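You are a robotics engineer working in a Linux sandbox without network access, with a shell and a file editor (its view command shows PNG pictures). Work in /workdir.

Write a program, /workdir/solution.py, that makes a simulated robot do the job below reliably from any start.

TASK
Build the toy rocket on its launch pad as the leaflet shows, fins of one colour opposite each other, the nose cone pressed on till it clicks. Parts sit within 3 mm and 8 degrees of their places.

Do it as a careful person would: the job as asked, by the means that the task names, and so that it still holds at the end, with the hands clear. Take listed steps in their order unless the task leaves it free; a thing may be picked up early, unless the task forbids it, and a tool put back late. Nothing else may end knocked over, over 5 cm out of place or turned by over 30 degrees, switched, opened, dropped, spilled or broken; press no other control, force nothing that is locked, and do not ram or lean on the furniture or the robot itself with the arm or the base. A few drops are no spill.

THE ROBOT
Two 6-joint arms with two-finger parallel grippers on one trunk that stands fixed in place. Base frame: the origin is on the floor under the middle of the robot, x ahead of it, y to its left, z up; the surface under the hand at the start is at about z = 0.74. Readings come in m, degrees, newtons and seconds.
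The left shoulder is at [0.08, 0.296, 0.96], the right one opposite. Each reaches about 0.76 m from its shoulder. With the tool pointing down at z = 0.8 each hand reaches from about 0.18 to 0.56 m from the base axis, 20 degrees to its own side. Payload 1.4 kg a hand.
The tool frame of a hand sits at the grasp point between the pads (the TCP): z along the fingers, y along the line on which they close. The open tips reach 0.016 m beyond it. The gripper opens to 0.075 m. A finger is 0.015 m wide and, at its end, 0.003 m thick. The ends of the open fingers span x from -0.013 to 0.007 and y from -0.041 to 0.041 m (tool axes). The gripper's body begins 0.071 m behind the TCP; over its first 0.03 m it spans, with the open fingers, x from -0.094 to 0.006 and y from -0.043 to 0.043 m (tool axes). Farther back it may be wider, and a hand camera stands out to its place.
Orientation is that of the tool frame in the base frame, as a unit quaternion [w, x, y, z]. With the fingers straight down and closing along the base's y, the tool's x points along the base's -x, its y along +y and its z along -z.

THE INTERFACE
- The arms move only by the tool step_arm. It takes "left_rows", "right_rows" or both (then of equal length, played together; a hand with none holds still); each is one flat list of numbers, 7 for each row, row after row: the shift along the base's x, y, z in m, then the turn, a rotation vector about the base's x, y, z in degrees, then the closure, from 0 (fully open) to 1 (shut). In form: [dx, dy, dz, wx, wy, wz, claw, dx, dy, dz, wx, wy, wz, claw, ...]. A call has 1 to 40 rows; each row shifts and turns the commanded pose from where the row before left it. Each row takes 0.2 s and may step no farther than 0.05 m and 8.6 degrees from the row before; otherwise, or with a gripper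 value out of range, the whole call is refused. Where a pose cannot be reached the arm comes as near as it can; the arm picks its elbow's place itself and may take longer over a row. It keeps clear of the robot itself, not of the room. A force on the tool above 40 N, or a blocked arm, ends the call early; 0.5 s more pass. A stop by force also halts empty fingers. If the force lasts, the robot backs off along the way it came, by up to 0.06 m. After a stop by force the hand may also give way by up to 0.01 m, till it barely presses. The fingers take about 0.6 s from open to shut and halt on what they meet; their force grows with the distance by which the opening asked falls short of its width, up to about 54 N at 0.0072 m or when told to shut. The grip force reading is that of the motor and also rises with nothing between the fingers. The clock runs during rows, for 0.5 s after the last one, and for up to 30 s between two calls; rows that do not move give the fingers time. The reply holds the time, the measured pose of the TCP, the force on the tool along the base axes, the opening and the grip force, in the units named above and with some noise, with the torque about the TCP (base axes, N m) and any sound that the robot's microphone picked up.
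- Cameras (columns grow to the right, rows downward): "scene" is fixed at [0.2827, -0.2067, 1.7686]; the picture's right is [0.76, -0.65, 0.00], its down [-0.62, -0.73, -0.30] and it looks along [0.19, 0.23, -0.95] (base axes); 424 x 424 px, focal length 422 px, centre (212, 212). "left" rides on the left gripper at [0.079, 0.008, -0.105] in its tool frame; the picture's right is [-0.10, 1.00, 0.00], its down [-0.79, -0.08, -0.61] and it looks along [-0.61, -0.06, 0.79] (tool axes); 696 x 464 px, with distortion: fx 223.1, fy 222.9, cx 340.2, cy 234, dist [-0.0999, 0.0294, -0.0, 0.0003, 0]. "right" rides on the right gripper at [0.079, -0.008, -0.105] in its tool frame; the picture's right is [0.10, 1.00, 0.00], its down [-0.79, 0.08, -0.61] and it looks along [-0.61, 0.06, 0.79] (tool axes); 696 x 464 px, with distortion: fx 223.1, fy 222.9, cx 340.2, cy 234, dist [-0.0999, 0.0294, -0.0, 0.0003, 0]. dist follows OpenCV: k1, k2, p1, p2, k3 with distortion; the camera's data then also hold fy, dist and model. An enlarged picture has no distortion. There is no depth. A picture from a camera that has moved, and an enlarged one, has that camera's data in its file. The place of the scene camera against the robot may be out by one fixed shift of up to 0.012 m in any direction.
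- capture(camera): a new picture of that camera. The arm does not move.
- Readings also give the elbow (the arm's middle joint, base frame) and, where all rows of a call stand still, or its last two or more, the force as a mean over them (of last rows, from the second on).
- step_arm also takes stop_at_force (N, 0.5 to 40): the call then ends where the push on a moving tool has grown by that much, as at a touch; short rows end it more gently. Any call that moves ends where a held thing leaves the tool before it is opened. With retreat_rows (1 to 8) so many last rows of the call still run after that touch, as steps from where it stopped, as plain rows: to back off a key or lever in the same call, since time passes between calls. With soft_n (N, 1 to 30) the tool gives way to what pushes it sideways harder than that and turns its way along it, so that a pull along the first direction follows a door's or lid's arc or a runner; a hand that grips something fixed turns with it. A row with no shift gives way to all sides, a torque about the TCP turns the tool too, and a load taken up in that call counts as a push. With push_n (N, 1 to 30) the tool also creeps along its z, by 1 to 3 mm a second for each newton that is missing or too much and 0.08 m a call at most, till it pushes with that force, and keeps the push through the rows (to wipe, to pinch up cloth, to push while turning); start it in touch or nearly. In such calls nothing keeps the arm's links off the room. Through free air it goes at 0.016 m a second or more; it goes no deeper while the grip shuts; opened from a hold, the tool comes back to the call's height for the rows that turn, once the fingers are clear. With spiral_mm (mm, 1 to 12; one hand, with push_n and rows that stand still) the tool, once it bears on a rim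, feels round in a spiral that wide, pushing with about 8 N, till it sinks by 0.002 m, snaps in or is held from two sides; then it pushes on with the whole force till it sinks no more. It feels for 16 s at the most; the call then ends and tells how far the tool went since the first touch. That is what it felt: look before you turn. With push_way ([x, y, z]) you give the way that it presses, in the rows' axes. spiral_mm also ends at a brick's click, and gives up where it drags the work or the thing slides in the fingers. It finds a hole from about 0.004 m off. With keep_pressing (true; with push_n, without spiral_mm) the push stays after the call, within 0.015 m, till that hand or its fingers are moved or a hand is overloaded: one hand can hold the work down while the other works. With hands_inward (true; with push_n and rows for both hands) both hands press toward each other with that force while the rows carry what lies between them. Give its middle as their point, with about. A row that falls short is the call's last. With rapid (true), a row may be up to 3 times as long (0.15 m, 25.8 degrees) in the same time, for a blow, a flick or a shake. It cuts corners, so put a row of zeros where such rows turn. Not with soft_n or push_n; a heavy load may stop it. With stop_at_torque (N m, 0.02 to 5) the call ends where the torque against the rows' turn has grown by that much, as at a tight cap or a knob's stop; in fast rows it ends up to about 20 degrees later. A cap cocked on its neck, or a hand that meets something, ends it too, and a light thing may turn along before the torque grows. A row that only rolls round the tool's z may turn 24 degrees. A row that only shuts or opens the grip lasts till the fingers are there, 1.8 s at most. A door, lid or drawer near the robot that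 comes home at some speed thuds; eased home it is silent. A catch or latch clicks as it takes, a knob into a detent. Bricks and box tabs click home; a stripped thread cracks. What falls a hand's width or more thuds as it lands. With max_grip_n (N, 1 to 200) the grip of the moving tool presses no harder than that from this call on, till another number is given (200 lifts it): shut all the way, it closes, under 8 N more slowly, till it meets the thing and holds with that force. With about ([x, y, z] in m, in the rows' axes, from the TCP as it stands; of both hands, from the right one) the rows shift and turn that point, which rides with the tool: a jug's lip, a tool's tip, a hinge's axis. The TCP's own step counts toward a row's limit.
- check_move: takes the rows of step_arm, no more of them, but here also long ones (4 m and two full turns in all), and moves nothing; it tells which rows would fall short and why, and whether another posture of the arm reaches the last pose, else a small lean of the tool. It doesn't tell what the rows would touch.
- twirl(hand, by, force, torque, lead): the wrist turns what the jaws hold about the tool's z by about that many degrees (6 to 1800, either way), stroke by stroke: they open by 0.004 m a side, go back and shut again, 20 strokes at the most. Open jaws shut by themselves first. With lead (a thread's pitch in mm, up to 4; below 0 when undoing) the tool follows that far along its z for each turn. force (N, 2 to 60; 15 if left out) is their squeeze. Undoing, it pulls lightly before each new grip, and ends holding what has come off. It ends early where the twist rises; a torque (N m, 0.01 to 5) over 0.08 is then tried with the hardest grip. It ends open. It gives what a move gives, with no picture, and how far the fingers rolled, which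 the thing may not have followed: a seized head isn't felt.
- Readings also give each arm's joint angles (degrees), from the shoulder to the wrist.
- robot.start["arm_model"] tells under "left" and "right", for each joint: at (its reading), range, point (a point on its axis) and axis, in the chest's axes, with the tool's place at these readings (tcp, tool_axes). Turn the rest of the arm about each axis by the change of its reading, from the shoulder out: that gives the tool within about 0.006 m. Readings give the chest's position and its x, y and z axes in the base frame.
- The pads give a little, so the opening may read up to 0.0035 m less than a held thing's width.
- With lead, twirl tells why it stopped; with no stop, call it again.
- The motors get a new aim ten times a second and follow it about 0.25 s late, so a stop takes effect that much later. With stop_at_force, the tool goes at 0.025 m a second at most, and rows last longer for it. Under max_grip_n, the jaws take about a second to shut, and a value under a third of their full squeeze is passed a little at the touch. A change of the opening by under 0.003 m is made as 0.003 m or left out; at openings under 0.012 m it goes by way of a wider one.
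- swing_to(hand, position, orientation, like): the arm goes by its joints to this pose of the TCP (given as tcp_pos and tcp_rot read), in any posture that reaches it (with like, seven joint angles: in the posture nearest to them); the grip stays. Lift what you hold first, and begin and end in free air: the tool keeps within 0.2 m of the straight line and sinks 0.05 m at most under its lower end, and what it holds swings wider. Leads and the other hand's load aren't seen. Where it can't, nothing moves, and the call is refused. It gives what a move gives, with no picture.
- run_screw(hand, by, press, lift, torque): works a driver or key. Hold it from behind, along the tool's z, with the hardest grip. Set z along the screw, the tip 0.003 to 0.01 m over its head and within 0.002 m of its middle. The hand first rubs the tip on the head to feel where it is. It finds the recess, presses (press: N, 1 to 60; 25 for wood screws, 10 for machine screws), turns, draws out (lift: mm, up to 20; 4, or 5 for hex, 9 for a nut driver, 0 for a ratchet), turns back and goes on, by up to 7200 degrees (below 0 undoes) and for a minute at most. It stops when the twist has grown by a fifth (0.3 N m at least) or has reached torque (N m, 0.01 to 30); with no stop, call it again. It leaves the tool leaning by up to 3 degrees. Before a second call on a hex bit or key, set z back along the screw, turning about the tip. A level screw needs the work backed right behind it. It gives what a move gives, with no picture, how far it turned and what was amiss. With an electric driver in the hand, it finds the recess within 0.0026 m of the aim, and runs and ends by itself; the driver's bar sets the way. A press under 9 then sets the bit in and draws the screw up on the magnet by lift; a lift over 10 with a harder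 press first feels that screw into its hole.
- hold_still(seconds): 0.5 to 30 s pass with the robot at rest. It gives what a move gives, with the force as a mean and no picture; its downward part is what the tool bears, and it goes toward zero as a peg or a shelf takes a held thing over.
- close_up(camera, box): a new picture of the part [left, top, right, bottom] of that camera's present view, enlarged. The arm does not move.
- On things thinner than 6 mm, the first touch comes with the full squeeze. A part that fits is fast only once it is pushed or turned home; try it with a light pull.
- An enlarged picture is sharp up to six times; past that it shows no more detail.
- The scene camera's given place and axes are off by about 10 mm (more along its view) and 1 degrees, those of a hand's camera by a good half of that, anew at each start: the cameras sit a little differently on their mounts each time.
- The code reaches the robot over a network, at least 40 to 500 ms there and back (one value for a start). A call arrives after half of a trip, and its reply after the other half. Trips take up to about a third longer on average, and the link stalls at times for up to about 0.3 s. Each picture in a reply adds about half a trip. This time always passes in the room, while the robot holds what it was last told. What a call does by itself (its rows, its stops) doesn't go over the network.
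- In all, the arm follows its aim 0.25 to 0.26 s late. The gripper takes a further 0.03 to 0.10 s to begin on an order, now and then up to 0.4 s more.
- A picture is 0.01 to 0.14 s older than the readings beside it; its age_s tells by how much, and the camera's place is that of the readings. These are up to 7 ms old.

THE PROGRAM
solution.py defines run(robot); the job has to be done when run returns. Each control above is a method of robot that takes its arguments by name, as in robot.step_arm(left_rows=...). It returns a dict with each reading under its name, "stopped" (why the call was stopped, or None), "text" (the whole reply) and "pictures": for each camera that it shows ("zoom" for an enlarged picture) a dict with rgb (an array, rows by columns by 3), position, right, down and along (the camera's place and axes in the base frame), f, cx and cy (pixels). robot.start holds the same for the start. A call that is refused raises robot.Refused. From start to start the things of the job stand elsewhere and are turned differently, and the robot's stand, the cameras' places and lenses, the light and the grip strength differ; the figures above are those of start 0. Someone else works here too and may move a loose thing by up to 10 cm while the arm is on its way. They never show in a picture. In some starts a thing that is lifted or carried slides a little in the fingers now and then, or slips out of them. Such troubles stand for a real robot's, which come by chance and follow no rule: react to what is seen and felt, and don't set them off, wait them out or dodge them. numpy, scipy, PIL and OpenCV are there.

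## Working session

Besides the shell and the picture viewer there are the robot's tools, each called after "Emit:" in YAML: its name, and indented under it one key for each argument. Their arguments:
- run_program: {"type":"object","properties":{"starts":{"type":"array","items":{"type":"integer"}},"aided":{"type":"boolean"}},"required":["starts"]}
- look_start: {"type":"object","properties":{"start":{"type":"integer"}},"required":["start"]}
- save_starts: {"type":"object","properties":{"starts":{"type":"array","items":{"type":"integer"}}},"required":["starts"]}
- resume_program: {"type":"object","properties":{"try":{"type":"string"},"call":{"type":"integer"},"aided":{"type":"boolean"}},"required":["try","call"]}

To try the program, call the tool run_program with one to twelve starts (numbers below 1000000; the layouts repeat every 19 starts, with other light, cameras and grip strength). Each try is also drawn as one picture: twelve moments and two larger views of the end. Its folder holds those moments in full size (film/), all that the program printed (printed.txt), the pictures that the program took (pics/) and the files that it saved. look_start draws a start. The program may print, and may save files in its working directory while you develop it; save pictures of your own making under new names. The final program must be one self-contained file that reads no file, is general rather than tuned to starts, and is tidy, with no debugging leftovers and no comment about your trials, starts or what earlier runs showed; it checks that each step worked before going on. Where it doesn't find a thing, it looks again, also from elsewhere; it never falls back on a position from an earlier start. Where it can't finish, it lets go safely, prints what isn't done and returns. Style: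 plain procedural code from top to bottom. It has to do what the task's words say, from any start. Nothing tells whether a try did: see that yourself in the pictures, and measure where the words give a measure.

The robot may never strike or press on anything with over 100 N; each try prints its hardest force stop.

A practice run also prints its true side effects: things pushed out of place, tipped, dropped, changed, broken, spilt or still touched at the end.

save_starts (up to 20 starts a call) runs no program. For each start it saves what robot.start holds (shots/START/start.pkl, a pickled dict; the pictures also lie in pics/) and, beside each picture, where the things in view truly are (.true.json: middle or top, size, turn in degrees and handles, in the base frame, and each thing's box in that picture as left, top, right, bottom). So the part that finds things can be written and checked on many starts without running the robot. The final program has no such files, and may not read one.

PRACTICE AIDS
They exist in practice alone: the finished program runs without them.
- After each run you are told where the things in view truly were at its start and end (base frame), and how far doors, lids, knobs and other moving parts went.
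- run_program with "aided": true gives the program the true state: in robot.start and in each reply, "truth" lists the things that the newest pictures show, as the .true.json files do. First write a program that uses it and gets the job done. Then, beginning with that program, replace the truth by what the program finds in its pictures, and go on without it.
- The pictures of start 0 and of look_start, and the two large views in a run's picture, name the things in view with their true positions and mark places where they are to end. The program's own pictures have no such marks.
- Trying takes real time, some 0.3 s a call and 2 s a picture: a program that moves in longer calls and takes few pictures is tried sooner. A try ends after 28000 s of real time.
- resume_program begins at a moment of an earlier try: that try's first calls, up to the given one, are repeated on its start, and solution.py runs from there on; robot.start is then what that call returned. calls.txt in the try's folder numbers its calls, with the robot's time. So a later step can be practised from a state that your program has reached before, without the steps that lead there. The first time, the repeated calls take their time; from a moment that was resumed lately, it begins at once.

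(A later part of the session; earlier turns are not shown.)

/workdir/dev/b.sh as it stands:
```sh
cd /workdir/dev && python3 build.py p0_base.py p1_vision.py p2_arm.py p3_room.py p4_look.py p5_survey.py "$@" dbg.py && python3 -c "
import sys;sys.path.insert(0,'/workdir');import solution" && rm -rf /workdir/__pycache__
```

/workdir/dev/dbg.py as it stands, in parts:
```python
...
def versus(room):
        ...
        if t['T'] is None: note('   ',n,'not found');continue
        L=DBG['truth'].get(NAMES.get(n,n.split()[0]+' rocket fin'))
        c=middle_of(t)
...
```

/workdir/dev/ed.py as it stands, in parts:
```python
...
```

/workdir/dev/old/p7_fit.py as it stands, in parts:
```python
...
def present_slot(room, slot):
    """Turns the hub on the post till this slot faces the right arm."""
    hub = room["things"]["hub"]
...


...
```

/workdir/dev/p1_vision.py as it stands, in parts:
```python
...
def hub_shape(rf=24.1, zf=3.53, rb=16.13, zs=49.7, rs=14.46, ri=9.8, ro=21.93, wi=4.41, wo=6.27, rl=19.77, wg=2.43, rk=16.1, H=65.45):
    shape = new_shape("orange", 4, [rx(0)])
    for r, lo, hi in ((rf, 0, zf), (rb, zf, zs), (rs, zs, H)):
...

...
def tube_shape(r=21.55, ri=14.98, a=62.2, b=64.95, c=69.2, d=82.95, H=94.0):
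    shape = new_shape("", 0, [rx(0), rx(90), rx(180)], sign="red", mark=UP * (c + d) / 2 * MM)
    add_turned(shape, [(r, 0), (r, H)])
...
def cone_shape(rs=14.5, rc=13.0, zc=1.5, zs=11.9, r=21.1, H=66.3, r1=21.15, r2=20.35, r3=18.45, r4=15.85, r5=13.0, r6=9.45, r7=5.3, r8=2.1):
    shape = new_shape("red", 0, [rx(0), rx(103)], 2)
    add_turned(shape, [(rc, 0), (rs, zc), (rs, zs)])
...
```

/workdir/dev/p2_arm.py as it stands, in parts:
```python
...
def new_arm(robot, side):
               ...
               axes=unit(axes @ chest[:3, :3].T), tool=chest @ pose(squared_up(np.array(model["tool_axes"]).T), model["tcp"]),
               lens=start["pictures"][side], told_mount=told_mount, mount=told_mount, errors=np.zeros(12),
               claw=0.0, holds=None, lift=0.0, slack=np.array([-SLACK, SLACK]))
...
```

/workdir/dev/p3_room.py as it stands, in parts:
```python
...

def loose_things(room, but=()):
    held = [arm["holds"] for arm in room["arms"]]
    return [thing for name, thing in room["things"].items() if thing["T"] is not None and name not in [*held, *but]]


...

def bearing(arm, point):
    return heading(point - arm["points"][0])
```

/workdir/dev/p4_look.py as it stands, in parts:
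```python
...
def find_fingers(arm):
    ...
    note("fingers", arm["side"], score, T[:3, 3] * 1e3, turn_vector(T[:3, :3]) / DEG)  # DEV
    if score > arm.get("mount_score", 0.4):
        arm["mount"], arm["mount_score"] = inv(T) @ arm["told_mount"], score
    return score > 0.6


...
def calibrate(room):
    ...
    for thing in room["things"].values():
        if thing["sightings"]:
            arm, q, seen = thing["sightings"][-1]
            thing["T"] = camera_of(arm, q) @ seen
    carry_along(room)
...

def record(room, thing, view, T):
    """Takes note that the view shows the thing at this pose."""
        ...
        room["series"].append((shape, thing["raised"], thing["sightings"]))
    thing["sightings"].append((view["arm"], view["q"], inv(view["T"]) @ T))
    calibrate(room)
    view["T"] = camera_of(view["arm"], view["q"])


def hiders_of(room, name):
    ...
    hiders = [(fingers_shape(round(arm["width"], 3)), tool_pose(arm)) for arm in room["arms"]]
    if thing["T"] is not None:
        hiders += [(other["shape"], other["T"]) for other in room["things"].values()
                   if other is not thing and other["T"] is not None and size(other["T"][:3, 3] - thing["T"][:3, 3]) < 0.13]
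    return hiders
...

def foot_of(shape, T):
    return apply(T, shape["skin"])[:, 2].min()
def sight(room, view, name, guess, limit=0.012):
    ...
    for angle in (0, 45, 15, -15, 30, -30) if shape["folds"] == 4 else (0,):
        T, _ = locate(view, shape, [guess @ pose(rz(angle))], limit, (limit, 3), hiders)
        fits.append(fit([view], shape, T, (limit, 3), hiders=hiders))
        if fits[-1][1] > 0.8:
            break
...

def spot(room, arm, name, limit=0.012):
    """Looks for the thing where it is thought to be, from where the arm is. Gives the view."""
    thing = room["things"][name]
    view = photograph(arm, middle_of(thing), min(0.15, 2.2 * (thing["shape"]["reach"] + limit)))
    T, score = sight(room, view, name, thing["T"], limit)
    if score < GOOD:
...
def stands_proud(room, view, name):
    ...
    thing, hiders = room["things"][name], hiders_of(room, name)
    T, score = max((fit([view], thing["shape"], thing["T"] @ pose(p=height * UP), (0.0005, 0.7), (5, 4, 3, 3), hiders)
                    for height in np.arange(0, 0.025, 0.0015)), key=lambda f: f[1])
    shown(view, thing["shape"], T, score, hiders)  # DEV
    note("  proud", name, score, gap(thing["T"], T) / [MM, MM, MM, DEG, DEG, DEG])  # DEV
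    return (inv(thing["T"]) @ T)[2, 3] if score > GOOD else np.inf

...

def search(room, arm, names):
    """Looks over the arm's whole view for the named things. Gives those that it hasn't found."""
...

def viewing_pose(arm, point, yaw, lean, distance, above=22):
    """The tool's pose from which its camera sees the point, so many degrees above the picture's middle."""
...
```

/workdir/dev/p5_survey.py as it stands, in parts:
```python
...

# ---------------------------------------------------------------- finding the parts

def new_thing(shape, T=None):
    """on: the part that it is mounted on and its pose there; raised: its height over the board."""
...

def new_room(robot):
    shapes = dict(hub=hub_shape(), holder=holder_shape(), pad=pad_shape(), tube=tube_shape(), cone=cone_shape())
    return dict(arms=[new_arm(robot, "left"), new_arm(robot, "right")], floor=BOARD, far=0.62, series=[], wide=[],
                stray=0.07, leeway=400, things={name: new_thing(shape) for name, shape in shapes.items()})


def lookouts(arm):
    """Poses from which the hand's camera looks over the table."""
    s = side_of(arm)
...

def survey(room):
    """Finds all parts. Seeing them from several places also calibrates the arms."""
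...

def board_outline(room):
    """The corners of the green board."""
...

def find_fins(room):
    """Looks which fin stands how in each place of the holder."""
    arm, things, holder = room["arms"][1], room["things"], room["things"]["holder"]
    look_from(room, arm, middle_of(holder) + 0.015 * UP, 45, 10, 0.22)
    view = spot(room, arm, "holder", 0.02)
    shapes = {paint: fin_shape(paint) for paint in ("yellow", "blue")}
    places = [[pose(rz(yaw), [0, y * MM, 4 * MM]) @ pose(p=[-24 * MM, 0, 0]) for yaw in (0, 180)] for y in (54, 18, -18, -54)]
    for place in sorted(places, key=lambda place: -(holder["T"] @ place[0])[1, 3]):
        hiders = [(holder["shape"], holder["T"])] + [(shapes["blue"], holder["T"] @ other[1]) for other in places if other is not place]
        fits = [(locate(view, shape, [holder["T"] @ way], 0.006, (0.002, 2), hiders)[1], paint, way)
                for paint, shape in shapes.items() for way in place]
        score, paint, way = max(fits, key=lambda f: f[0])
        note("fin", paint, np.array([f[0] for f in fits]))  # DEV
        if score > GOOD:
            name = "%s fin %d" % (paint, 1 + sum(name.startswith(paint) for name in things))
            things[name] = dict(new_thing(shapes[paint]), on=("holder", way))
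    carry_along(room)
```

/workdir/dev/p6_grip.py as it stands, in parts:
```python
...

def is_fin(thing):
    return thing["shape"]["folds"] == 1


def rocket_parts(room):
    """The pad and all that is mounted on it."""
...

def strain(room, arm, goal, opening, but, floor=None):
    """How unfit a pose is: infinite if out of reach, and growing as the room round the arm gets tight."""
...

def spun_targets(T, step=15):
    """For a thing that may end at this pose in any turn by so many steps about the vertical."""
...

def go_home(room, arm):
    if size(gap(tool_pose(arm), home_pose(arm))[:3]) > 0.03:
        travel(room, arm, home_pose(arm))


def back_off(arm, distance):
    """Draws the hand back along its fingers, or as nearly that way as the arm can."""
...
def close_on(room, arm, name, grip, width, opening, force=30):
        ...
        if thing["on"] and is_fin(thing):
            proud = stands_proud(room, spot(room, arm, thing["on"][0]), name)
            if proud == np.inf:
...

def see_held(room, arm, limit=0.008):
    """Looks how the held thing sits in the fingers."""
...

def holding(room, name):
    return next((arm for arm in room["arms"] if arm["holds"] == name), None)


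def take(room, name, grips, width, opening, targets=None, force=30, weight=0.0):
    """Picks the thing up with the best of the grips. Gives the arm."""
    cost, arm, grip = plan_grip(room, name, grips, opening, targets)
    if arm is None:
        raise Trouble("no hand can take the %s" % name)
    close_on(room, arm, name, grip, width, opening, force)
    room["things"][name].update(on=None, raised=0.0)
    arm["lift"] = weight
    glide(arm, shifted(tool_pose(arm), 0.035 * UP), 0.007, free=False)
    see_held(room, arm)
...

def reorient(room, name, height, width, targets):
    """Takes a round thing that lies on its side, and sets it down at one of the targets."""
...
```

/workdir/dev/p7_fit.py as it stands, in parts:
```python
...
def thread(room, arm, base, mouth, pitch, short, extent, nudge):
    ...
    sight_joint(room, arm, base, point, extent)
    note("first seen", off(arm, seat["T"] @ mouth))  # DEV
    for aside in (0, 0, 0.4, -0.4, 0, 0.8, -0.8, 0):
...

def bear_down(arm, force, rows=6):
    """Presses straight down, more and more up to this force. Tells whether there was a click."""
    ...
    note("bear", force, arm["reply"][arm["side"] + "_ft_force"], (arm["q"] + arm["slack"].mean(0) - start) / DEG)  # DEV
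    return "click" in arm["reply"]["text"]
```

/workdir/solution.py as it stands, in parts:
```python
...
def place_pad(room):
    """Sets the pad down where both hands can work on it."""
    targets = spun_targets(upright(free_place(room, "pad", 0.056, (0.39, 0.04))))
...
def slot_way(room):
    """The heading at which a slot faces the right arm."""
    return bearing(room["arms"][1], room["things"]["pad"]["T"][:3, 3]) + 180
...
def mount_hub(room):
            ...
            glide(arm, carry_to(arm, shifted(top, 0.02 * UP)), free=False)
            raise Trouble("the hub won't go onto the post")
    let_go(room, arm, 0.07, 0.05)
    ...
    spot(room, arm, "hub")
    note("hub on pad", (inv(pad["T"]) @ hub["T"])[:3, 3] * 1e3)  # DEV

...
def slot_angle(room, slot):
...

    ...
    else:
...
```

View /workdir/dev/a.png

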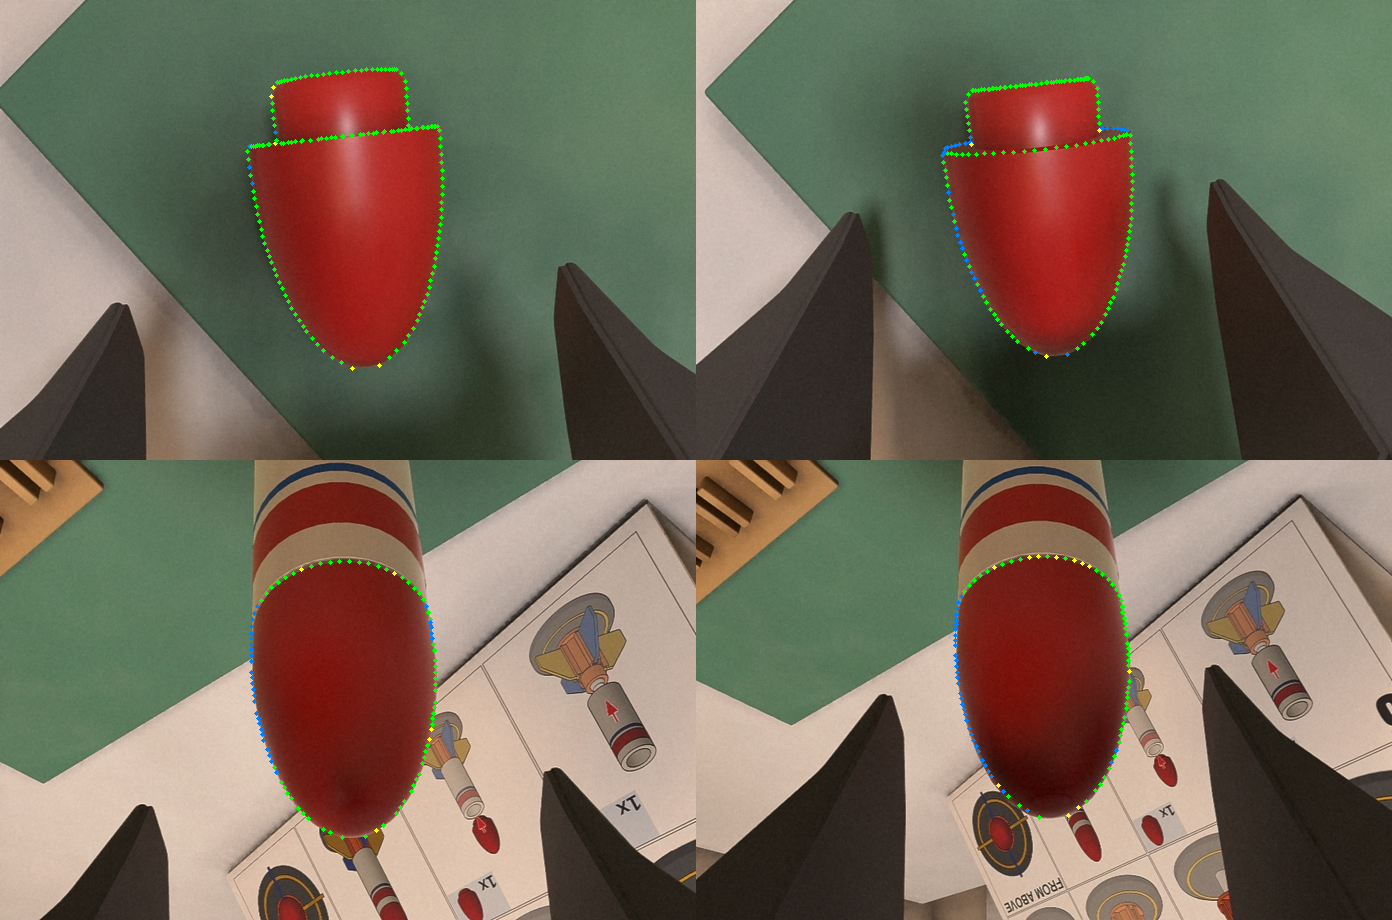

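```bash
cd /workdir/dev && python3 - <<'E'
from ed import *
sub('p1_vision.py','[rx(0), rx(90), rx(180)]','[ry(0), ry(90), ry(180)]')
sub('p1_vision.py','[rx(0), rx(103)]','[ry(0), ry(103)]')
sub('p1_vision.py','new_shape("orange", 4, [rx(0)])','new_shape("orange", 4, [ry(0), ry(90) @ rz(45), ry(90), ry(180)])')
sub('p4_look.py','''        T, _ = locate(view, shape, [guess @ pose(rz(angle))], limit, (limit, 3), hiders)
        fits.append(fit([view], shape, T, (limit, 3), hiders=hiders))
''','''        T, _ = locate(view, shape, [guess @ pose(rz(angle))], limit, (limit, 3), hiders)
        fits.append(refit(view, shape, T, (limit, 3), hiders))
''')
open('p1_vision.py','a').write('''

def refit(view, shape, T, spread, hiders, spans=(14, 10, 7, 5, 4, 3, 3)):
    """Fits once more. Edges that lack their paint, as in gloss or shadow, count half in the score."""
    T, strict = fit([view], shape, T, spread, spans, hiders)
    T, lenient = fit([view], shape, T, spread, (3, 3), hiders, lenient=True)
    return T, (strict + lenient) / 2
''')
sub('p4_look.py','''    T, score = max((fit([view], thing["shape"], thing["T"] @ pose(p=height * UP), (0.0005, 0.7), (5, 4, 3, 3), hiders)
''','''    T, score = max((refit(view, thing["shape"], thing["T"] @ pose(p=height * UP), (0.0005, 0.7), hiders, (5, 4, 3))
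''')
sub('p4_look.py','''if score > GOOD else np.inf''','''if score > 0.42 else np.inf''')
sub('p4_look.py','''    thing["sightings"].append((view["arm"], view["q"], inv(view["T"]) @ T))
''','''    thing["sightings"].append((view["arm"], view["q"], inv(view["T"]) @ T))
    for rider in riders_of(room, thing):
        rider["sightings"] = []
''')
sub('p4_look.py','''def record(room, thing, view, T):''','''def riders_of(room, thing):
    """All that is mounted on the thing, or on its riders."""
    first = [other for other in room["things"].values() if other["on"] and room["things"][other["on"][0]] is thing]
    return first + [rider for other in first for rider in riders_of(room, other)]


def record(room, thing, view, T):''')
sub('p4_look.py','''    if thing["sightings"]:
        T = nearest_alike(shape, T, thing["T"])
''','''    if thing["T"] is not None:
        T = nearest_alike(shape, T, thing["T"])
''')
sub('p4_look.py','''def spot(room, arm, name, limit=0.012):
    """Looks for the thing where it is thought to be, from where the arm is. Gives the view."""
    thing = room["things"][name]
    view = photograph(arm, middle_of(thing), min(0.15, 2.2 * (thing["shape"]["reach"] + limit)))
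''','''def spot(room, arm, name, limit=0.012, beside=None):
    """Looks for the thing where it is thought to be, from where the arm is. Gives the view,
    which also takes in the thing beside it."""
    thing, other = room["things"][name], room["things"][beside or name]
    extent = min(0.15, 2.2 * (thing["shape"]["reach"] + limit)) + 0.8 * size(middle_of(other) - middle_of(thing))
    view = photograph(arm, (middle_of(thing) + middle_of(other)) / 2, extent)
''')
cut('p4_look.py','def search','def viewing_pose','''def laden(room, thing):
    """The thing's shape, with its edges hidden where its riders are."""
    solids = [planes @ inv(rider["T"]) @ thing["T"] for rider in riders_of(room, thing) for planes in rider["shape"]["solids"]]
    return dict(thing["shape"], solids=thing["shape"]["solids"] + solids)


def search(room, arm, names):
    """Looks over the arm's whole view for the named things. Gives those that it has found."""
    wide, things, found = photograph(arm), room["things"], []
    room["wide"].append(wide)
    fingers = [(fingers_shape(round(a["width"], 3)), tool_pose(a)) for a in room["arms"]]
    for paint in dict.fromkeys(things[name]["shape"]["sign"] for name in names):
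        patches, zooms = blobs(room, wide, paint), 0
        while patches and zooms < 4:
            wanted = [name for name in names if name not in found and things[name]["shape"]["sign"] == paint]
            if not wanted:
                break
            wide["T"] = camera_of(arm, wide["q"])
            known = {name: thing for name, thing in things.items() if thing["T"] is not None}
            uv = patches.pop(np.argmin([sum(covers(wide, thing, uv) * (-3 if name in wanted else 1)
                                            for name, thing in known.items()) for uv in patches]))
            if any(covers(wide, known[name], uv) for name in found):
                continue
            point = on_level(wide, uv, room["floor"] + 0.025)
            view, fits = photograph(arm, point, 0.035 + 2.2 * max(things[name]["shape"]["reach"] for name in wanted)), []
            zooms += 1
            for name in wanted:
                shape = laden(room, things[name])
                guesses = list(resting_poses(room, shape, view, project(view, point)))
                T, _ = locate(view, shape, guesses + [things[name]["T"]] * (name in known), 0.04, (0.03, 5), fingers, keep=4)
                T, score = refit(view, shape, T, (0.03, 5), fingers, (7, 5, 4, 3))
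                shown(view, shape, T, score)  # DEV
                note("search", name, arm["side"], point, score, T[:3, 3], tilt(T), foot_of(shape, T))  # DEV
                twin = any(other != name and thing["shape"]["paint"] == shape["paint"] and is_fin(thing)
                           and size(middle_of(thing) - apply(T, shape["middle"])) < 0.02 for other, thing in known.items())
                if score > 0.55 and abs(foot_of(shape, T) - room["floor"]) < room["stray"] + 0.01 and not twin:
                    fits.append((score, name, T))
            if fits:
                _, name, T = max(fits, key=lambda f: f[0])
                record(room, things[name], view, T)
                found.append(name)
    return found


''')
sub('p4_look.py','def foot_of','''def is_fin(thing):
    return thing["shape"]["folds"] == 1


def foot_of''')
cut('p6_grip.py','def is_fin','def rocket_parts','')
cut('p6_grip.py','def rocket_parts','def strain','')
cut('p6_grip.py','def go_home','def back_off','')
cut('p6_grip.py','def holding','def take','')
sub('p3_room.py','def bearing','''def go_home(room, arm):
    if size(gap(tool_pose(arm), home_pose(arm))[:3]) > 0.03:
        travel(room, arm, home_pose(arm))


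def bearing''')
sub('p3_room.py','''def loose_things(room, but=()):
    held = [arm["holds"] for arm in room["arms"]]
    return [thing for name, thing in room["things"].items() if thing["T"] is not None and name not in [*held, *but]]
''','''def holding(room, name):
    """The arm that holds the named thing, if any."""
    return next((arm for arm in room["arms"] if arm["holds"] == name), None)


def loose_things(room, but=()):
    return [thing for name, thing in room["things"].items() if thing["T"] is not None and name not in but and not holding(room, name)]


def rocket_parts(room):
    """The pad and all that is mounted on it."""
    return ["pad"] + [name for name, thing in room["things"].items() if thing["on"] and thing["on"][0] != "holder"]
''')
cut('p5_survey.py','def new_room','def lookouts','''def new_room(robot):
    shapes = dict(hub=hub_shape(), holder=holder_shape(), pad=pad_shape(), tube=tube_shape(), cone=cone_shape())
    shapes.update({name: fin_shape(name.split()[1]) for name in FINS})
    return dict(arms=[new_arm(robot, "left"), new_arm(robot, "right")], floor=BOARD, far=0.62, series=[], wide=[],
                stray=0.07, leeway=400, things={name: new_thing(shape) for name, shape in shapes.items()})


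''')
sub('p5_survey.py','def new_thing','''FINS = ["first yellow fin", "second yellow fin", "first blue fin", "second blue fin"]


def new_thing''')
cut('p5_survey.py','def survey','def board_outline','''def look_round(room, names, again=((), ())):
    """Searches for the named things from one lookout after another. From its first three,
    each arm also looks at those listed for it, even when they have been found."""
    missing = list(names)
    for numbers in ((0, 1, 2), (3, 4, 5, 6)):
        for arm, own in zip(room["arms"], again):
            for number in numbers:
                wanted = list(dict.fromkeys(missing + list(own) * (number < 3)))
                if wanted:
                    travel(room, arm, lookouts(arm)[number])
                    if arm["mount_score"] < 0.65 and not arm["holds"]:
                        find_fingers(arm)
                    found = search(room, arm, wanted)
                    missing = [name for name in missing if name not in found]
            go_home(room, arm)
    if missing:
        raise Trouble("can't find the " + " or the ".join(missing))


def survey(room):
    """Finds all parts that are not in the hands. The first time, it also calibrates the arms by them."""
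    things = room["things"]
    for arm in sorted(room["arms"], key=lambda arm: -side_of(arm) * tool_pose(arm)[1, 3]):
        go_home(room, arm)
    for thing in things.values():
        thing["sightings"] = []
    names = [name for name, thing in things.items() if not (thing["on"] or is_fin(thing) or holding(room, name))]
    if "board" in room:
        look_round(room, names)
    else:
        look_round(room, names, (names, ["hub", "holder", "pad"]))
        room["stray"], room["leeway"] = 0.02, 20
        calibrate(room)
        room["board"] = board_outline(room)
        note("board", room["board"].min(0), room["board"].max(0))  # DEV
    room["wide"] = []
    room["far"] = 0.02 + max(room["board"][:, 0].max(), *(apply(t["T"], t["shape"]["skin"])[:, 0].max() for t in loose_things(room)))
    versus(room)  # DEV


''')
cut('p5_survey.py','def find_fins',None,'''def find_fins(room):
    """Looks which fin stands how in each place of the holder, and searches the table for the rest."""
    arm, things, holder = room["arms"][1], room["things"], room["things"]["holder"]
    names = [name for name in FINS if name not in rocket_parts(room) and not holding(room, name)]
    for name in names:
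        things[name].update(on=None, T=None, sightings=[])
    places = [[pose(rz(yaw), [0, y * MM, 4 * MM]) @ pose(p=[-24 * MM, 0, 0]) for yaw in (0, 180)] for y in (54, 18, -18, -54)]
    places.sort(key=lambda place: -(holder["T"] @ place[0])[1, 3])
    for aside in (45, -40):
        if names:
            go_home(room, room["arms"][0])
            look_from(room, arm, middle_of(holder) + 0.015 * UP, aside, 10, 0.22)
            view = spot(room, arm, "holder", 0.02)
        for place in [place for place in places if not any(rider["on"][1] is way for rider in riders_of(room, holder) for way in place)]:
            hiders = [(holder["shape"], holder["T"])] + [(things[FINS[0]]["shape"], holder["T"] @ other[1]) for other in places if other is not place]
            fits = [(locate(view, things[name]["shape"], [holder["T"] @ way], 0.006, (0.002, 2), hiders)[1], name, way)
                    for name in names for way in place]
            score, name, way = max(fits, key=lambda f: f[0], default=(0, None, None))
            note("fin", name, np.array([f[0] for f in fits]))  # DEV
            if score > 0.45:
                things[name]["on"] = ("holder", way)
                names.remove(name)
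        carry_along(room)
    if names:
        go_home(room, arm)
        look_round(room, names)
''')
sub('p4_look.py','arm.get("mount_score", 0.4)','arm["mount_score"]')
sub('p4_look.py','    return score > 0.6\n','')
sub('p2_arm.py','mount=told_mount, errors','mount=told_mount, mount_score=0.4, errors')
sub('p6_grip.py','spot(room, arm, thing["on"][0]), name)','spot(room, arm, thing["on"][0], beside=name), name)')
cut('p6_grip.py','def see_held','def take','''def see_held(room, arm):
    """Looks how the held thing sits in the fingers. It may have slid or swung between them."""
    thing, tool, fits = room["things"][arm["holds"]], tool_pose(arm), []
    thing["T"] = centred(arm, thing["shape"], held_pose(arm))
    view = photograph(arm, middle_of(thing), 2.2 * (thing["shape"]["reach"] + 0.01))
    for angle in (0, 12, -12, 25, -25, 45, -45):
        guess = turned(thing["T"], turn(tool[:3, 1] * angle * DEG), tool[:3, 3])
        fits.append(sight(room, view, arm["holds"], guess, 0.011 if angle == 0 else 0.018))
        if fits[-1][1] > 0.65:
            break
    T, score = max(fits, key=lambda f: f[1])
    if score < 0.45:
        raise Trouble("the %s can't be seen in the fingers" % arm["holds"])
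    thing["T"], arm["grip"] = T, inv(tool) @ T


''')
cut('p6_grip.py','def reorient',None,'''def resting_targets(room, name, site, slants, cost_of=lambda arm, T: 0):
    """Targets for a thing that is to rest at the site at one of these slants, the fingers to its sides."""
    shape = room["things"][name]["shape"]

    def targets(arm, grip):
        spin = (heading(grip[:3, 1]) + 90) * shape["round"]
        poses = [pose(slant @ rz(flip - spin)) for slant in slants for flip in ((0, 180) if slant[2, 2] < 0.9 else (0,))]
        poses = [shifted(T, site - [*apply(T, shape["middle"])[:2], foot_of(shape, T)]) for T in poses]
        return [(cost + cost_of(arm, option), option) for T in poses for cost, option in spun_targets(T, centre=site)(arm, grip)]
    return targets
''')
cut('p6_grip.py','def spun_targets','def back_off','''def spun_targets(T, step=15, centre=None):
    """Targets for a thing that may end at this pose, or turned by so many steps about the vertical."""
    centre = T[:3, 3] if centre is None else centre
    options = [turned(T, rz(yaw), centre) for yaw in range(0, 360, step)]
    return lambda arm, grip: [(abs(wrapped(heading((option @ grip)[:3, 1]) - 90 - bearing(arm, centre))) / 40, option)
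                              for option in options]


''')
sub('p7_fit.py','''    return "click" in arm["reply"]["text"]''','''    return any(sound in arm["reply"]["text"] for sound in ("snap", "click"))''')
sub('p7_fit.py','''def bear_down''','''def slide_down(room, arm, base, mouth, depths):
    """Guides the started part down by stages. Tells whether it has followed."""
    for depth in depths:
        goal = room["things"][base]["T"] @ mouth @ pose(p=-depth * UP)
        glide(arm, carry_to(arm, goal), 0.004, free=False)
        note("slide", depth, off(arm, goal), arm["reply"][arm["side"] + "_ft_force"])  # DEV
        if offset_from(arm, goal)[2] > 0.008:
            return False
    return True


def bear_down''')
E
cat > p8_job.py <<'E'
from p7_fit import *


# ---------------------------------------------------------------- the leaflet's steps

PAD_TOP, POST_TOP = 0.0142, 0.085  # over the pad's foot
FLANGE_TOP, RAIL_TOP, TUBE_SEAT, SPIGOT_TOP = 0.0035, 0.0497, 0.0505, 0.0655  # over the hub's foot
CONE_SEAT, TUBE_TOP = 0.0825, 0.094  # over the tube's foot


def place_pad(room):
    """Sets the pad down where both hands can work on it."""
    pad, site = room["things"]["pad"], free_place(room, "pad", 0.056, (0.39, 0.04))
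    if holding(room, "pad") or tilt(pad["T"]) > 3 or size(pad["T"][:2, 3] - site[:2]) > 0.025:
        targets = spun_targets(upright(site))
        grips = top_grips(room, "pad", 0.062, (30, 20, 40, 50))
        put_down(room, holding(room, "pad") or take(room, "pad", grips, 0.0178, 0.05, targets, 200, 3.5), targets)
    if tilt(pad["T"]) > 4:
        raise Trouble("the pad doesn't stand level")


def fasten(room, name, base, height, yaw=0, radius=0):
    """Takes note that the part is mounted on the base part."""
    place = upright(height * UP, yaw) @ pose(p=[radius, 0, 0])
    room["things"][name].update(on=(base, place), raised=room["things"][base]["raised"] + height, sightings=[])
    carry_along(room)


def inspect(room, name, worker):
    """How far a mounted part stands above its place. If neither hand's camera finds it there, it is not mounted."""
    thing = room["things"][name]
    for arm in (other_arm(room, worker), worker):
        if arm is worker or size(tool_pose(arm)[:3, 3] - middle_of(thing)) > 0.22:
            go_home(room, other_arm(room, arm))
            look_from(room, arm, middle_of(thing), bearing(arm, middle_of(thing)) + 35 * (arm is worker and is_fin(thing)), 45, 0.24)
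        proud = stands_proud(room, spot(room, arm, thing["on"][0], beside=name), name)
        if proud < np.inf:
            return proud
    thing.update(on=None, raised=0.0)
    raise Trouble("the %s is not in its place" % name)


def stand_up(room, name, height, width):
    """Sets a part that lies on its side, or stands on its head, on its foot."""
    thing = room["things"][name]
    for _ in range(3):
        if holding(room, name) or tilt(thing["T"]) < 30:
            return
        site = free_place(room, name, 0.04, (0.37, np.clip(thing["T"][1, 3], -0.2, 0.22)))
        grips = side_grips(room, name, height) if tilt(thing["T"]) < 140 else top_grips(room, name, 0.025, (45, 55, -30))
        targets = resting_targets(room, name, site, [ry(0)])
        if plan_grip(room, name, grips, 0.075, targets)[0] > 12:
            targets = resting_targets(room, name, site, [ry(90)], pointing_away)
        put_down(room, take(room, name, grips, width, 0.075, targets), targets)


def pointing_away(arm, T):
    """The cost of a lying part's heading: it is best taken with its head pointing away from the arm."""
    return abs(wrapped(heading(T[:3, 2]) - bearing(arm, T[:3, 3]))) / 15


def slot_way(room):
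    """The heading at which a slot faces the right arm."""
    return bearing(room["arms"][1], room["things"]["pad"]["T"][:3, 3]) + 180


def hub_grips(room):
    hub = room["things"]["hub"]
    return [(abs(wrapped(heading(hub["T"][:3, 0]) + yaw - bearing(arm, hub["T"][:3, 3]))) / 50 + abs(lean - 25) / 20, arm,
             pose(hand_turn(yaw, lean), [0, 0, 0.04])) for arm in room["arms"] for yaw in (0, 90, 180, 270) for lean in (25, 15, 35, 5)]


def mount_hub(room):
    hub, pad = room["things"]["hub"], room["things"]["pad"]
    if not hub["on"]:
        stand_up(room, "hub", 0.036, 0.0415)
        targets = spun_targets(upright(apply(pad["T"], POST_TOP * UP), slot_way(room)), 90)
        arm = holding(room, "hub") or take(room, "hub", hub_grips(room), 0.0439, 0.07, targets)
        target = target_for(room, arm, targets)
        travel(room, arm, carry_to(arm, shifted(target, 0.022 * UP)))
        sight_joint(room, arm, "pad", 0.07 * UP, 0.19, both=False)
        mouth = upright(POST_TOP * UP, heading((inv(pad["T"]) @ target)[:3, 0]))
        settle(arm, carry_to(arm, pad["T"] @ shifted(mouth, 0.005 * UP)), 0.001)
        sight_joint(room, arm, "pad", 0.07 * UP, 0.19, both=False)
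        settle(arm, carry_to(arm, pad["T"] @ shifted(mouth, 0.004 * UP)), 0.001)
        if not slide_down(room, arm, "pad", mouth, (0.012, 0.03, 0.05, POST_TOP - PAD_TOP + 0.002)) and offset_from(arm, pad["T"] @ mouth)[2] > -0.02:
            raise Trouble("the hub won't go onto the post")
        let_go(room, arm, 0.07, 0.05)
        fasten(room, "hub", "pad", PAD_TOP, heading((inv(pad["T"]) @ hub["T"])[:3, 0]))
        room["worker"] = arm
    arm = room["worker"]
    look_from(room, arm, middle_of(hub), bearing(arm, middle_of(hub)), 30, 0.22)
    view = spot(room, arm, "pad", beside="hub")
    T, score = sight(room, view, "hub", hub["T"])
    note("hub on pad", (inv(pad["T"]) @ T)[:3, 3] * 1e3)  # DEV
    if score < GOOD or size((inv(pad["T"]) @ T)[:3, 3] - PAD_TOP * UP) > 0.005:
        hub.update(on=None, raised=0.0)
        raise Trouble("the hub is not down on the pad")
    record(room, hub, view, T)


def slot_angle(room, slot):
    """How far the hub has to turn for this slot to face the right arm."""
    return wrapped(slot_way(room) - heading(room["things"]["hub"]["T"][:3, 0]) - 90 * slot)


def plan_turn(room, angle):
    """The best way (cost, arm, grip, sweep) to turn the hub by its spigot through this angle, or half of it."""
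    hub, best = room["things"]["hub"], (np.inf, None, None, 0)
    centre, level = hub["T"][:3, 3], turn_onto(hub["T"][:3, 2], UP) @ hub["T"][:3, :3]
    for arm in room["arms"]:
        for sweep in (angle, angle - 360 * np.sign(angle), angle / 2):
            for aside, lean in [(aside, lean) for aside in (0, -20, 20) for lean in (13, 3)]:
                grip = pose(level.T @ hand_turn(bearing(arm, centre) + aside - sweep / 2, lean), [0, 0, SPIGOT_TOP + 0.004])
                cost = abs(sweep) / 90 + abs(aside) / 40 + (arm is room["arms"][0]) + (lean < 10) + 5 * (abs(sweep) < abs(angle))
                for share, back in ((0, 0), (0, 0.06), (0.5, 0), (1, 0), (1, 0.03)):
                    if cost < best[0]:
                        cost += strain(room, arm, turned(hub["T"] @ backed(grip, back), rz(share * sweep), centre), 0.045, rocket_parts(room))
                best = min(best, (cost, arm, grip, sweep), key=lambda b: b[0])
    note("turn hub", best[0], best[1] and best[1]["side"], best[3])  # DEV
    return best


def present_slot(room, slot):
    """Turns the hub on the post till this slot faces the right arm."""
    hub = room["things"]["hub"]
    for _ in range(4):
        if abs(slot_angle(room, slot)) < 12:
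            return
        _, arm, grip, sweep = plan_turn(room, slot_angle(room, slot))
        if arm is None:
            break
        close_on(room, arm, "hub", grip, 0.029, 0.045, 20)
        start, centre, path = shifted(tool_pose(arm), 0.001 * UP), apply(hub["T"], SPIGOT_TOP * UP), [arm["q"]]
        for share in eased(int(abs(sweep) / 5) + 3):
            q = joints_for(arm, turned(start, rz(share * sweep), centre), path[-1])
            path.append(path[-1] if q is None else q)
        follow(arm, path[1:], free=False)
        let_go(room, arm, 0.045, 0.03)
        spot(room, arm, "hub")
        note("turned; off by", slot_angle(room, slot))  # DEV
    raise Trouble("the hub won't turn")


def slot_for(room, name):
    """The slot opposite the other fin of this colour, or else the free one that is nearest to hand."""
    things = room["things"]
    taken = {round(heading(fin["on"][1][:3, 0]) / 90) % 4: fin["shape"]["paint"] for fin in riders_of(room, things["hub"])}
    return min((slot for slot in range(4) if slot not in taken),
               key=lambda slot: (taken.get((slot + 2) % 4) != things[name]["shape"]["paint"], abs(slot_angle(room, slot))))


def fin_grips(room):
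    return [(abs(lean - 35) / 10, room["arms"][1], pose(hand_turn(180, lean), [0.0245, 0, 0.032])) for lean in (35, 25, 45, 15)]


def mount_fin(room, name):
    arm = room["arms"][1]
    if name not in rocket_parts(room):
        slot = slot_for(room, name)
        if not arm["holds"]:
            present_slot(room, slot)
            take(room, name, fin_grips(room), 0.004, 0.022)
        mouth = upright(RAIL_TOP * UP, 90 * slot) @ pose(p=[0.01645, 0, 0])
        thread(room, arm, "hub", mouth, -4, 0.001, 0.115, 3)
        slide_down(room, arm, "hub", mouth, (0.015, 0.027, 0.038, RAIL_TOP - FLANGE_TOP + 0.002))
        let_go(room, arm, 0.022)
        fasten(room, name, "hub", FLANGE_TOP, 90 * slot, 0.01645)
    press_home(room, name, arm, fin_grips(room), 0.004, 0.022, (5, 9))


def press_home(room, name, worker, grips, width, opening, forces):
    """Checks that the mounted part is all the way down, and presses it there if it is not."""
    for _ in range(3):
        if inspect(room, name, worker) < 0.0016:
            return
        _, worker, grip = plan_grip(room, name, grips, opening)
        if worker is None:
            break
        close_on(room, worker, name, grip, width, opening, 200)
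        for force in forces:
            bear_down(worker, force)
        let_go(room, worker, opening)
    raise Trouble("the %s won't go all the way down" % name)


def tube_grips(room):
    return top_grips(room, "tube", 0.078, (28, 20, 36))


def mount_tube(room):
    hub = room["things"]["hub"]
    if not room["things"]["tube"]["on"]:
        stand_up(room, "tube", 0.068, 0.043)
        targets = spun_targets(upright(apply(hub["T"], SPIGOT_TOP * UP)), 5)
        arm = room["worker"] = holding(room, "tube") or take(room, "tube", tube_grips(room), 0.043, 0.07, targets)
        arm["grip"] = arm["grip"] @ pose(rz(heading(inv(arm["grip"])[:3, 1]) + 90))
        mouth = upright(SPIGOT_TOP * UP, heading((inv(hub["T"]) @ target_for(room, arm, targets))[:3, 0]))
        thread(room, arm, "hub", mouth, 7, 0.0025, 0.16, 4)
        slide_down(room, arm, "hub", mouth, (0.007, SPIGOT_TOP - TUBE_SEAT + 0.004))
        let_go(room, arm, 0.07)
        fasten(room, "tube", "hub", TUBE_SEAT)
    press_home(room, "tube", room["worker"], tube_grips(room), 0.043, 0.07, (8, 16, 24))


def take_cone(room, targets):
    """Takes the cone so that it can be brought to the targets. If it lies awkwardly, it is turned first."""
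    cone = room["things"]["cone"]
    for last in (False, False, True):
        grips = side_grips(room, "cone", 0.027) if tilt(cone["T"]) > 45 else top_grips(room, "cone", 0.03, (25, 35, 15))
        if last or plan_grip(room, "cone", grips, 0.075, targets)[0] < 7:
            return take(room, "cone", grips, 0.042, 0.075, targets)
        site = free_place(room, "cone", 0.04, (0.35, 0.22))
        handier = resting_targets(room, "cone", site, [ry(103)], pointing_away)
        put_down(room, take(room, "cone", grips, 0.042, 0.075, handier), handier)


def mount_cone(room):
    tube = room["things"]["tube"]
    targets = spun_targets(upright(apply(tube["T"], (TUBE_TOP - 0.005) * UP)))
    arm = holding(room, "cone") or take_cone(room, targets)
    mouth = upright(TUBE_TOP * UP, heading((inv(tube["T"]) @ target_for(room, arm, targets))[:3, 0]))
    travel(room, arm, carry_to(arm, tube["T"] @ shifted(mouth, 0.025 * UP)))
    watch_with_other_hand(room, arm, apply(tube["T"], mouth[:3, 3]))
    sight_joint(room, arm, "tube", mouth[:3, 3], 0.17)
    note("first seen", off(arm, tube["T"] @ mouth))  # DEV
    for _ in range(5):
        for _ in range(4):
            settle(arm, carry_to(arm, tube["T"] @ shifted(mouth, 0.004 * UP)), 0.0008, 3)
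            sight_joint(room, arm, "tube", mouth[:3, 3], 0.17)
            note("hover", off(arm, tube["T"] @ mouth))  # DEV
            if size(offset_from(arm, tube["T"] @ mouth)[:2]) < 0.002:
                break
        slide_down(room, arm, "tube", mouth, (0.006, 0.014))
        relax(arm)
        sight_joint(room, arm, "tube", mouth[:3, 3], 0.17)
        note("DOWN cone", off(arm, tube["T"] @ mouth))  # DEV
        if offset_from(arm, tube["T"] @ mouth)[2] < -0.005:
            let_go(room, arm, 0.075, 0.05)
            return fasten(room, "cone", "tube", CONE_SEAT)
        glide(arm, shifted(tool_pose(arm), 0.012 * UP), free=False)
    raise Trouble("the cone won't go into the tube")


def press_cone(room):
    """Puts the cone in the tube and presses it from above, harder and harder till it clicks."""
    if not room["things"]["cone"]["on"]:
        mount_cone(room)
    for _ in range(3):
        _, arm, grip = plan_grip(room, "cone", top_grips(room, "cone", 0.03, (25, 15, 35, 45)), 0.07)
        if arm is None:
            break
        close_on(room, arm, "cone", grip, 0.042, 0.07, 200)
        clicked = any(bear_down(arm, force) for force in (8, 14, 20, 26, 31, 35))
        let_go(room, arm, 0.075, 0.05)
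        if inspect(room, "cone", arm) < (0.0018 if clicked else 0.0008):
            return
    raise Trouble("the cone won't click")


# ---------------------------------------------------------------- the job

def free_hands(room):
    """After a trouble: lets go of mounted parts, lifts the others clear, and finds out whether they are still held."""
    for arm in room["arms"]:
        name = arm["holds"]
        relax(arm)
        if name in rocket_parts(room)[1:]:
            let_go(room, arm, min(0.075, arm["width"] + 0.02))
        elif name and arm["width"] < 0.0012:
            room["things"][name]["T"], arm["holds"], arm["lift"] = None, None, 0.0
        near = clearance(room, arm, arm["q"], load=load_of(room, arm)) < 0.02
        if near and tool_line(arm, arm["q"], shifted(tool_pose(arm), 0.05 * UP)):
            glide(arm, shifted(tool_pose(arm), 0.05 * UP), 0.007, free=False)
        if arm["holds"]:
            see_held(room, arm)
        else:
            set_jaws(arm, 0.075 if not near else max(arm["width"], 0.022))


def look_again(room):
    free_hands(room)
    survey(room)
    if room["things"]["hub"]["on"]:
        find_fins(room)


def attempt(room, step, *arguments):
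    """Tries the step a few times, and looks at everything anew in between. Tells whether it is done."""
    for count in range(6):
        try:
            if count:
                look_again(room)
            step(room, *arguments)
            return True
        except (Trouble, room["arms"][0]["robot"].Refused) as trouble:
            print("Trouble:", trouble)
            note("TROUBLE", trouble)  # DEV
    return False


def clear_hands(room):
    """Sets down whatever is still held and takes the hands away."""
    for arm in room["arms"]:
        name = arm["holds"]
        if name in rocket_parts(room)[1:]:
            let_go(room, arm, min(0.075, arm["width"] + 0.02))
        elif name:
            site = free_place(room, name, 0.05, (0.37, 0.2 * side_of(arm)))
            put_down(room, arm, resting_targets(room, name, site, [slant for slant, _ in room["things"][name]["shape"]["rests"][:2]]))
    for arm in sorted(room["arms"], key=lambda arm: -tool_pose(arm)[2, 3]):
        go_home(room, arm)


def run(robot):
    room = new_room(robot)
    steps = [("finding the parts", survey), ("setting the pad down", place_pad), ("the hub", mount_hub), ("finding the fins", find_fins),
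             *(("the " + name, mount_fin, name) for name in FINS), ("the body tube", mount_tube), ("the nose cone", press_cone)]
    room, steps = resumed(robot, room, steps)  # DEV
    while steps and attempt(room, *steps[0][1:]):
        steps.pop(0)
        checkpoint(room, str(10 - len(steps)))  # DEV
    attempt(room, clear_hands)
    print("Not done: " + ", ".join(step[0] for step in steps) if steps else "The rocket is built.")
E
cat >> dbg.py <<'E'
RESUME=None
def resumed(robot,room,steps):
    return (room,steps) if not RESUME else (restore(robot,'%s/ck_%d.pkl'%RESUME),steps[RESUME[1]:])
E
sed -i "s/n.split()\[0\]+' rocket fin'/n.split()[-2:][0]+' rocket fin'/" dbg.py
cat > o5.py <<'E'
import sys,pickle,json,glob,time
sys.path.insert(0,'/workdir');import solution as S
from solution import *
LOG=[]
S.note=lambda *a:None
class R:pass
def room_for(s):
    r=R();r.start=pickle.load(open('/workdir/shots/%d/start.pkl'%s,'rb'));room=new_room(r);room['floor']=0.749
    L={}
    for f in glob.glob('/workdir/shots/%d/pics/*.true.json'%s):
        x=json.load(open(f))
        for t in x if isinstance(x,list) else x['things']:L[t['name']]=t
    for n,tn in NAMES.items():
        t=L[tn];sh=room['things'][n]['shape'];yaw=t['yaw']+(90 if n=='holder' else 0)
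        T=pose(rz(yaw+90*(t['tilt']>45))@ry(t['tilt'] if t['tilt']>45 else 0));room['things'][n]['T']=shifted(T,t['centre']-apply(T,sh['middle']))
    b=L['green project board'];room['board']=(apply(pose(rz(b['yaw']),b['centre']),block((-.33,.33),(-.15,.15),(0,)))[[0,1,3,2],:2]).astype(np.float32)
    room['far']=0.02+max(room['board'][:,0].max(),*(apply(t["T"], t["shape"]["skin"])[:, 0].max() for t in loose_things(room)))
    for n,y in zip(FINS,(54,-18,18,-54)):room['things'][n]['on']=('holder',pose(rz(180),[0,y*MM,4*MM])@pose(p=[-24*MM,0,0]))
    carry_along(room)
    for a in room['arms']:a['q']=posture(a,home_pose(a))
    return room
def f(p):return '%4.1f%s'%(p[0],p[1]['side'][0] if p[1] else '-')
if __name__=='__main__':
  for s in map(int,sys.argv[1:] or range(19)):
    room=room_for(s);th=room['things'];out=[];right=room['arms'][1]
    site=free_place(room,'pad',0.056,(0.39,0.04));out.append('%2d site %s'%(s,site[:2].round(2)))
    out.append('pad'+f(plan_grip(room,'pad',top_grips(room,'pad',0.062,(30,20,40,50)),0.05,spun_targets(upright(site)))))
    th['pad']['T']=upright(site)
    out.append('hub'+f(plan_grip(room,'hub',hub_grips(room),0.07,spun_targets(upright(site+POST_TOP*UP,slot_way(room)),90))))
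    fasten(room,'hub','pad',PAD_TOP,slot_way(room))
    out.append('turn'+f(plan_turn(room,179))+f(plan_turn(room,90)))
    mouth=th['hub']['T']@upright(RAIL_TOP*UP)@pose(p=[0.01645,0,0]);o='fins'
    for k,n in enumerate(FINS):
        p=plan_grip(room,n,fin_grips(room),0.022);o+=f(p);fasten(room,n,'hub',FLANGE_TOP,90*k,0.01645)
        if p[1] and k==0:w=max(strain(room,right,mouth@pose(ry(a),[x,0,z])@p[2],0.022,rocket_parts(room)) for a,x,z in((-4,.008,.018),(0,0,-.046)))
    out.append(o+' ins %.1f'%w)
    if tilt(th['tube']['T'])>45:
        st=free_place(room,'tube',0.04,(0.37,0.22));out.append('STAND'+f(plan_grip(room,'tube',side_grips(room,'tube',0.068),0.075,resting_targets(room,'tube',st,[ry(0)]))));th['tube']['T']=upright(st)
    out.append('tube'+f(plan_grip(room,'tube',tube_grips(room),0.07,spun_targets(upright(apply(th['hub']['T'],SPIGOT_TOP*UP)),5))))
    fasten(room,'tube','hub',TUBE_SEAT);c=middle_of(th['cone']);o='cone %s'%c[:2].round(2);T0=th['cone']['T']
    for yaw in range(0,360,45):
        T=pose(rz(yaw)@ry(103));th['cone']['T']=shifted(T,c-apply(T,th['cone']['shape']['middle']));g=side_grips(room,'cone',0.027)
        p=plan_grip(room,'cone',g,0.075,spun_targets(upright(apply(th['tube']['T'],(TUBE_TOP-0.005)*UP))));o+=f(p)
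        if p[0]>7:o+='(%s)'%f(plan_grip(room,'cone',g,0.075,resting_targets(room,'cone',free_place(room,'cone',0.04,(0.35,0.22)),[ry(103)],pointing_away))).strip()
    out.append(o);fasten(room,'cone','tube',CONE_SEAT)
    out.append('press'+f(plan_grip(room,'cone',top_grips(room,'cone',0.03,(25,15,35,45)),0.07)))
    print(' '.join(out),flush=True)
E
sh b.sh p6_grip.py p7_fit.py p8_job.py; time (python3 o5.py 0 1 2 3 4 5 6 7 8 9 > /tmp/a.txt 2>&1 & python3 o5.py 10 11 12 13 14 15 16 17 18 > /tmp/b.txt 2>&1; wait); cat /tmp/a.txt /tmp/b.txt; rm -rf ../__pycache__
```

```text
 0 site [0.39 0.17] pad 0.1l hub 1.2r turn 3.0l 2.0l fins 3.0r 3.0r 2.9r 2.9r ins 0.0 tube 0.0l cone [0.33 0.31] 2.4l 1.6l 1.6l 4.1l 7.0l(12.2l) 4.1l 8.8l(3.2l)51.6l(3.2l) press 1.3l
 1 site [0.34 0.13] pad 0.2l hub 0.8r turn 3.0l 2.0l fins 3.0r 3.0r 2.9r 2.9r ins 0.0 tube 0.0l cone [0.46 0.2 ] inf-(3.0l) 4.0l 1.8l 4.1l 7.2l(12.3l)56.2l(9.5l) 5.0l inf-(3.0l) press 1.3r
 2 site [ 0.41 -0.04] pad 0.1r hub 1.0r turn 2.0r 1.0r fins 3.0r 3.0r 2.9r 2.9r ins 0.0 tube 0.0l cone [0.49 0.23] inf-(3.1l) 5.1l 1.0l 4.8l 4.8l 4.5l 1.4l inf-(2.8l) press 1.3l
 3 site [0.4  0.12] pad 0.1l hub 0.8r turn 3.0l 2.0l fins 3.0r 3.0r 2.9r 2.9r ins 0.0 tube 0.0l cone [0.33 0.29] 1.7l 1.2l 1.2l 4.0l 7.6l(12.6l) 4.0l 4.3l 3.6l press 1.3l
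 4 site [0.41 0.02] pad 0.0l hub 0.3r turn 2.8r 1.0r fins 3.0r 3.0r 2.9r 2.9r ins 0.0 tube 0.0l cone [0.48 0.16] inf-(3.1l)58.6l(29.1l) 1.2l 4.1l 4.1l10.1l(4.9l) 5.6l inf-(29.1l) press 1.3l
 5 site [0.39 0.05] pad 0.1l hub 0.8l turn 3.0l 1.0r fins 3.0r 3.0r 2.9r 2.9r ins 0.0 tube 0.0l cone [0.42 0.3 ] 3.6l 2.3l 1.2l 4.2l 4.2l 4.2l 1.9l 2.3l press 1.3l
 6 site [0.39 0.07] pad 0.1l hub 0.7r turn 3.0l 1.7r fins 3.0r 3.0r 2.9r 2.9r ins 0.0 tube 0.0l cone [0.44 0.27] 4.0l 2.7l 1.1l 4.1l 4.1l 4.1l 2.8l 3.4l press 1.3l
 7 site [0.39 0.04] pad 0.2r hub 0.4r turn 2.8r 1.0r fins 3.0r 3.0r 2.9r 2.9r ins 0.0 tube 0.0l cone [0.28 0.22] 1.2l 1.2l 1.2l19.2l(12.2l)62.0l(27.3l)19.2l(5.0l) 1.2l 3.3l press 1.3l
 8 site [0.41 0.07] pad 0.1l hub 0.9l turn 3.0l 2.0l fins 3.6r 3.4r 3.4r 3.1r ins 0.7 STAND 3.2l tube 0.0l cone [ 0.28 -0.03]27.0r(3.2l)28.3l(3.8l) 7.3l(14.1l)10.1l(13.0l)31.1l(14.4l)12.3l(6.1l) 7.7r(5.4l) 1.7r press 1.3l
 9 site [0.4  0.07] pad 0.0l hub 0.6l turn 3.0l 2.0l fins 3.0r 3.0r 2.9r 2.9r ins 0.0 STAND30.2l tube 0.1r cone [0.38 0.23] 2.5l 1.3l 1.1l 4.1l 4.1l 4.1l39.8l(3.1l) 4.4l press 1.3l
10 site [0.39 0.04] pad 0.1l hub 1.6l turn 2.8r 1.0r fins 4.3r 4.5r 4.0r 4.4r ins 0.0 tube 0.0l cone [0.25 0.28] 1.2l 1.2l 1.2l58.1l(25.9l)70.7l(64.7l)57.6l(25.9l) 1.2l 1.2l press 1.3l
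11 site [0.39 0.04] pad 0.2l hub 1.6r turn 2.8r 1.0r fins 3.5r 3.6r 3.4r 3.5r ins 0.0 tube 0.0l cone [0.45 0.18] inf-(6.0l)65.7l(56.1l) 5.6l 4.1l 4.1l33.7l(6.6l)11.1r(3.8l) inf-(56.1l) press 1.3l
12 site [0.39 0.13] pad 0.0l hub 1.0r turn 3.0l 2.0l fins 3.0r 3.0r 2.9r 2.9r ins 0.0 tube 0.0l cone [0.54 0.31] inf-(3.7l) inf-(3.7l) 2.6l 4.0l 4.0l 4.9l 1.8l inf-(3.7l) press 1.3l
13 site [0.4  0.04] pad 0.1r hub 0.2r turn 3.0l 1.0r fins 3.1r 3.1r 2.9r 2.9r ins 0.0 tube 0.0l cone [0.58 0.04] inf-(inf-) inf-(inf-) inf-(inf-)28.1l(34.8l)32.1l(38.7l)28.9r(35.8r) inf-(inf-) inf-(inf-) press 1.3l
14 site [ 0.35 -0.1 ] pad 0.0r hub 0.5l turn 2.0r 1.0r fins 3.0r 3.0r 2.9r 2.9r ins 0.0 tube 0.0l cone [0.31 0.12] 1.7l 1.2l 1.8l 4.5l 9.2r(12.5l) 1.7l 2.6l 1.6r press 1.3r
15 site [0.38 0.04] pad 0.0l hub 0.5l turn 2.5r 1.0r fins 6.8r 6.5r 6.5r 6.0r ins 0.0 tube 0.4r cone [0.38 0.25]57.0l(3.1l)50.5l(3.1l) 1.2l 4.1l 4.3l 2.3l 3.4l50.5l(3.1l) press 1.3r
16 site [0.39 0.04] pad 0.1l hub28.9r turn 2.8r 1.0r fins 5.6r 6.4r 5.6r 6.8r ins 0.0 tube 0.4l cone [0.41 0.21]55.8l(3.1l)39.4l(3.1l) 1.2l 4.1l 4.1l 4.5l23.9l(2.6l)39.4l(3.1l) press 1.3l
17 site [0.38 0.06] pad 0.1r hub 0.3l turn 3.0l 1.0r fins 3.0r 3.0r 2.9r 2.9r ins 0.0 tube 0.0l cone [0.39 0.24] 2.7l 1.4l 1.2l 4.1l 4.1l 3.5l23.6l(2.6l) 2.4l press 1.3l
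18 site [0.39 0.04] pad 0.0r hub 0.6r turn 2.8r 1.0r fins 3.0r 3.0r 2.9r 2.9r ins 0.0 tube 0.1l cone [0.32 0.3 ] 1.6l 1.2l 1.2l 4.1l 8.3l(12.2l) 4.1l 1.2l 1.2l press 1.3l
real	0m31.349s
user	0m55.414s
sys	0m0.178s
```

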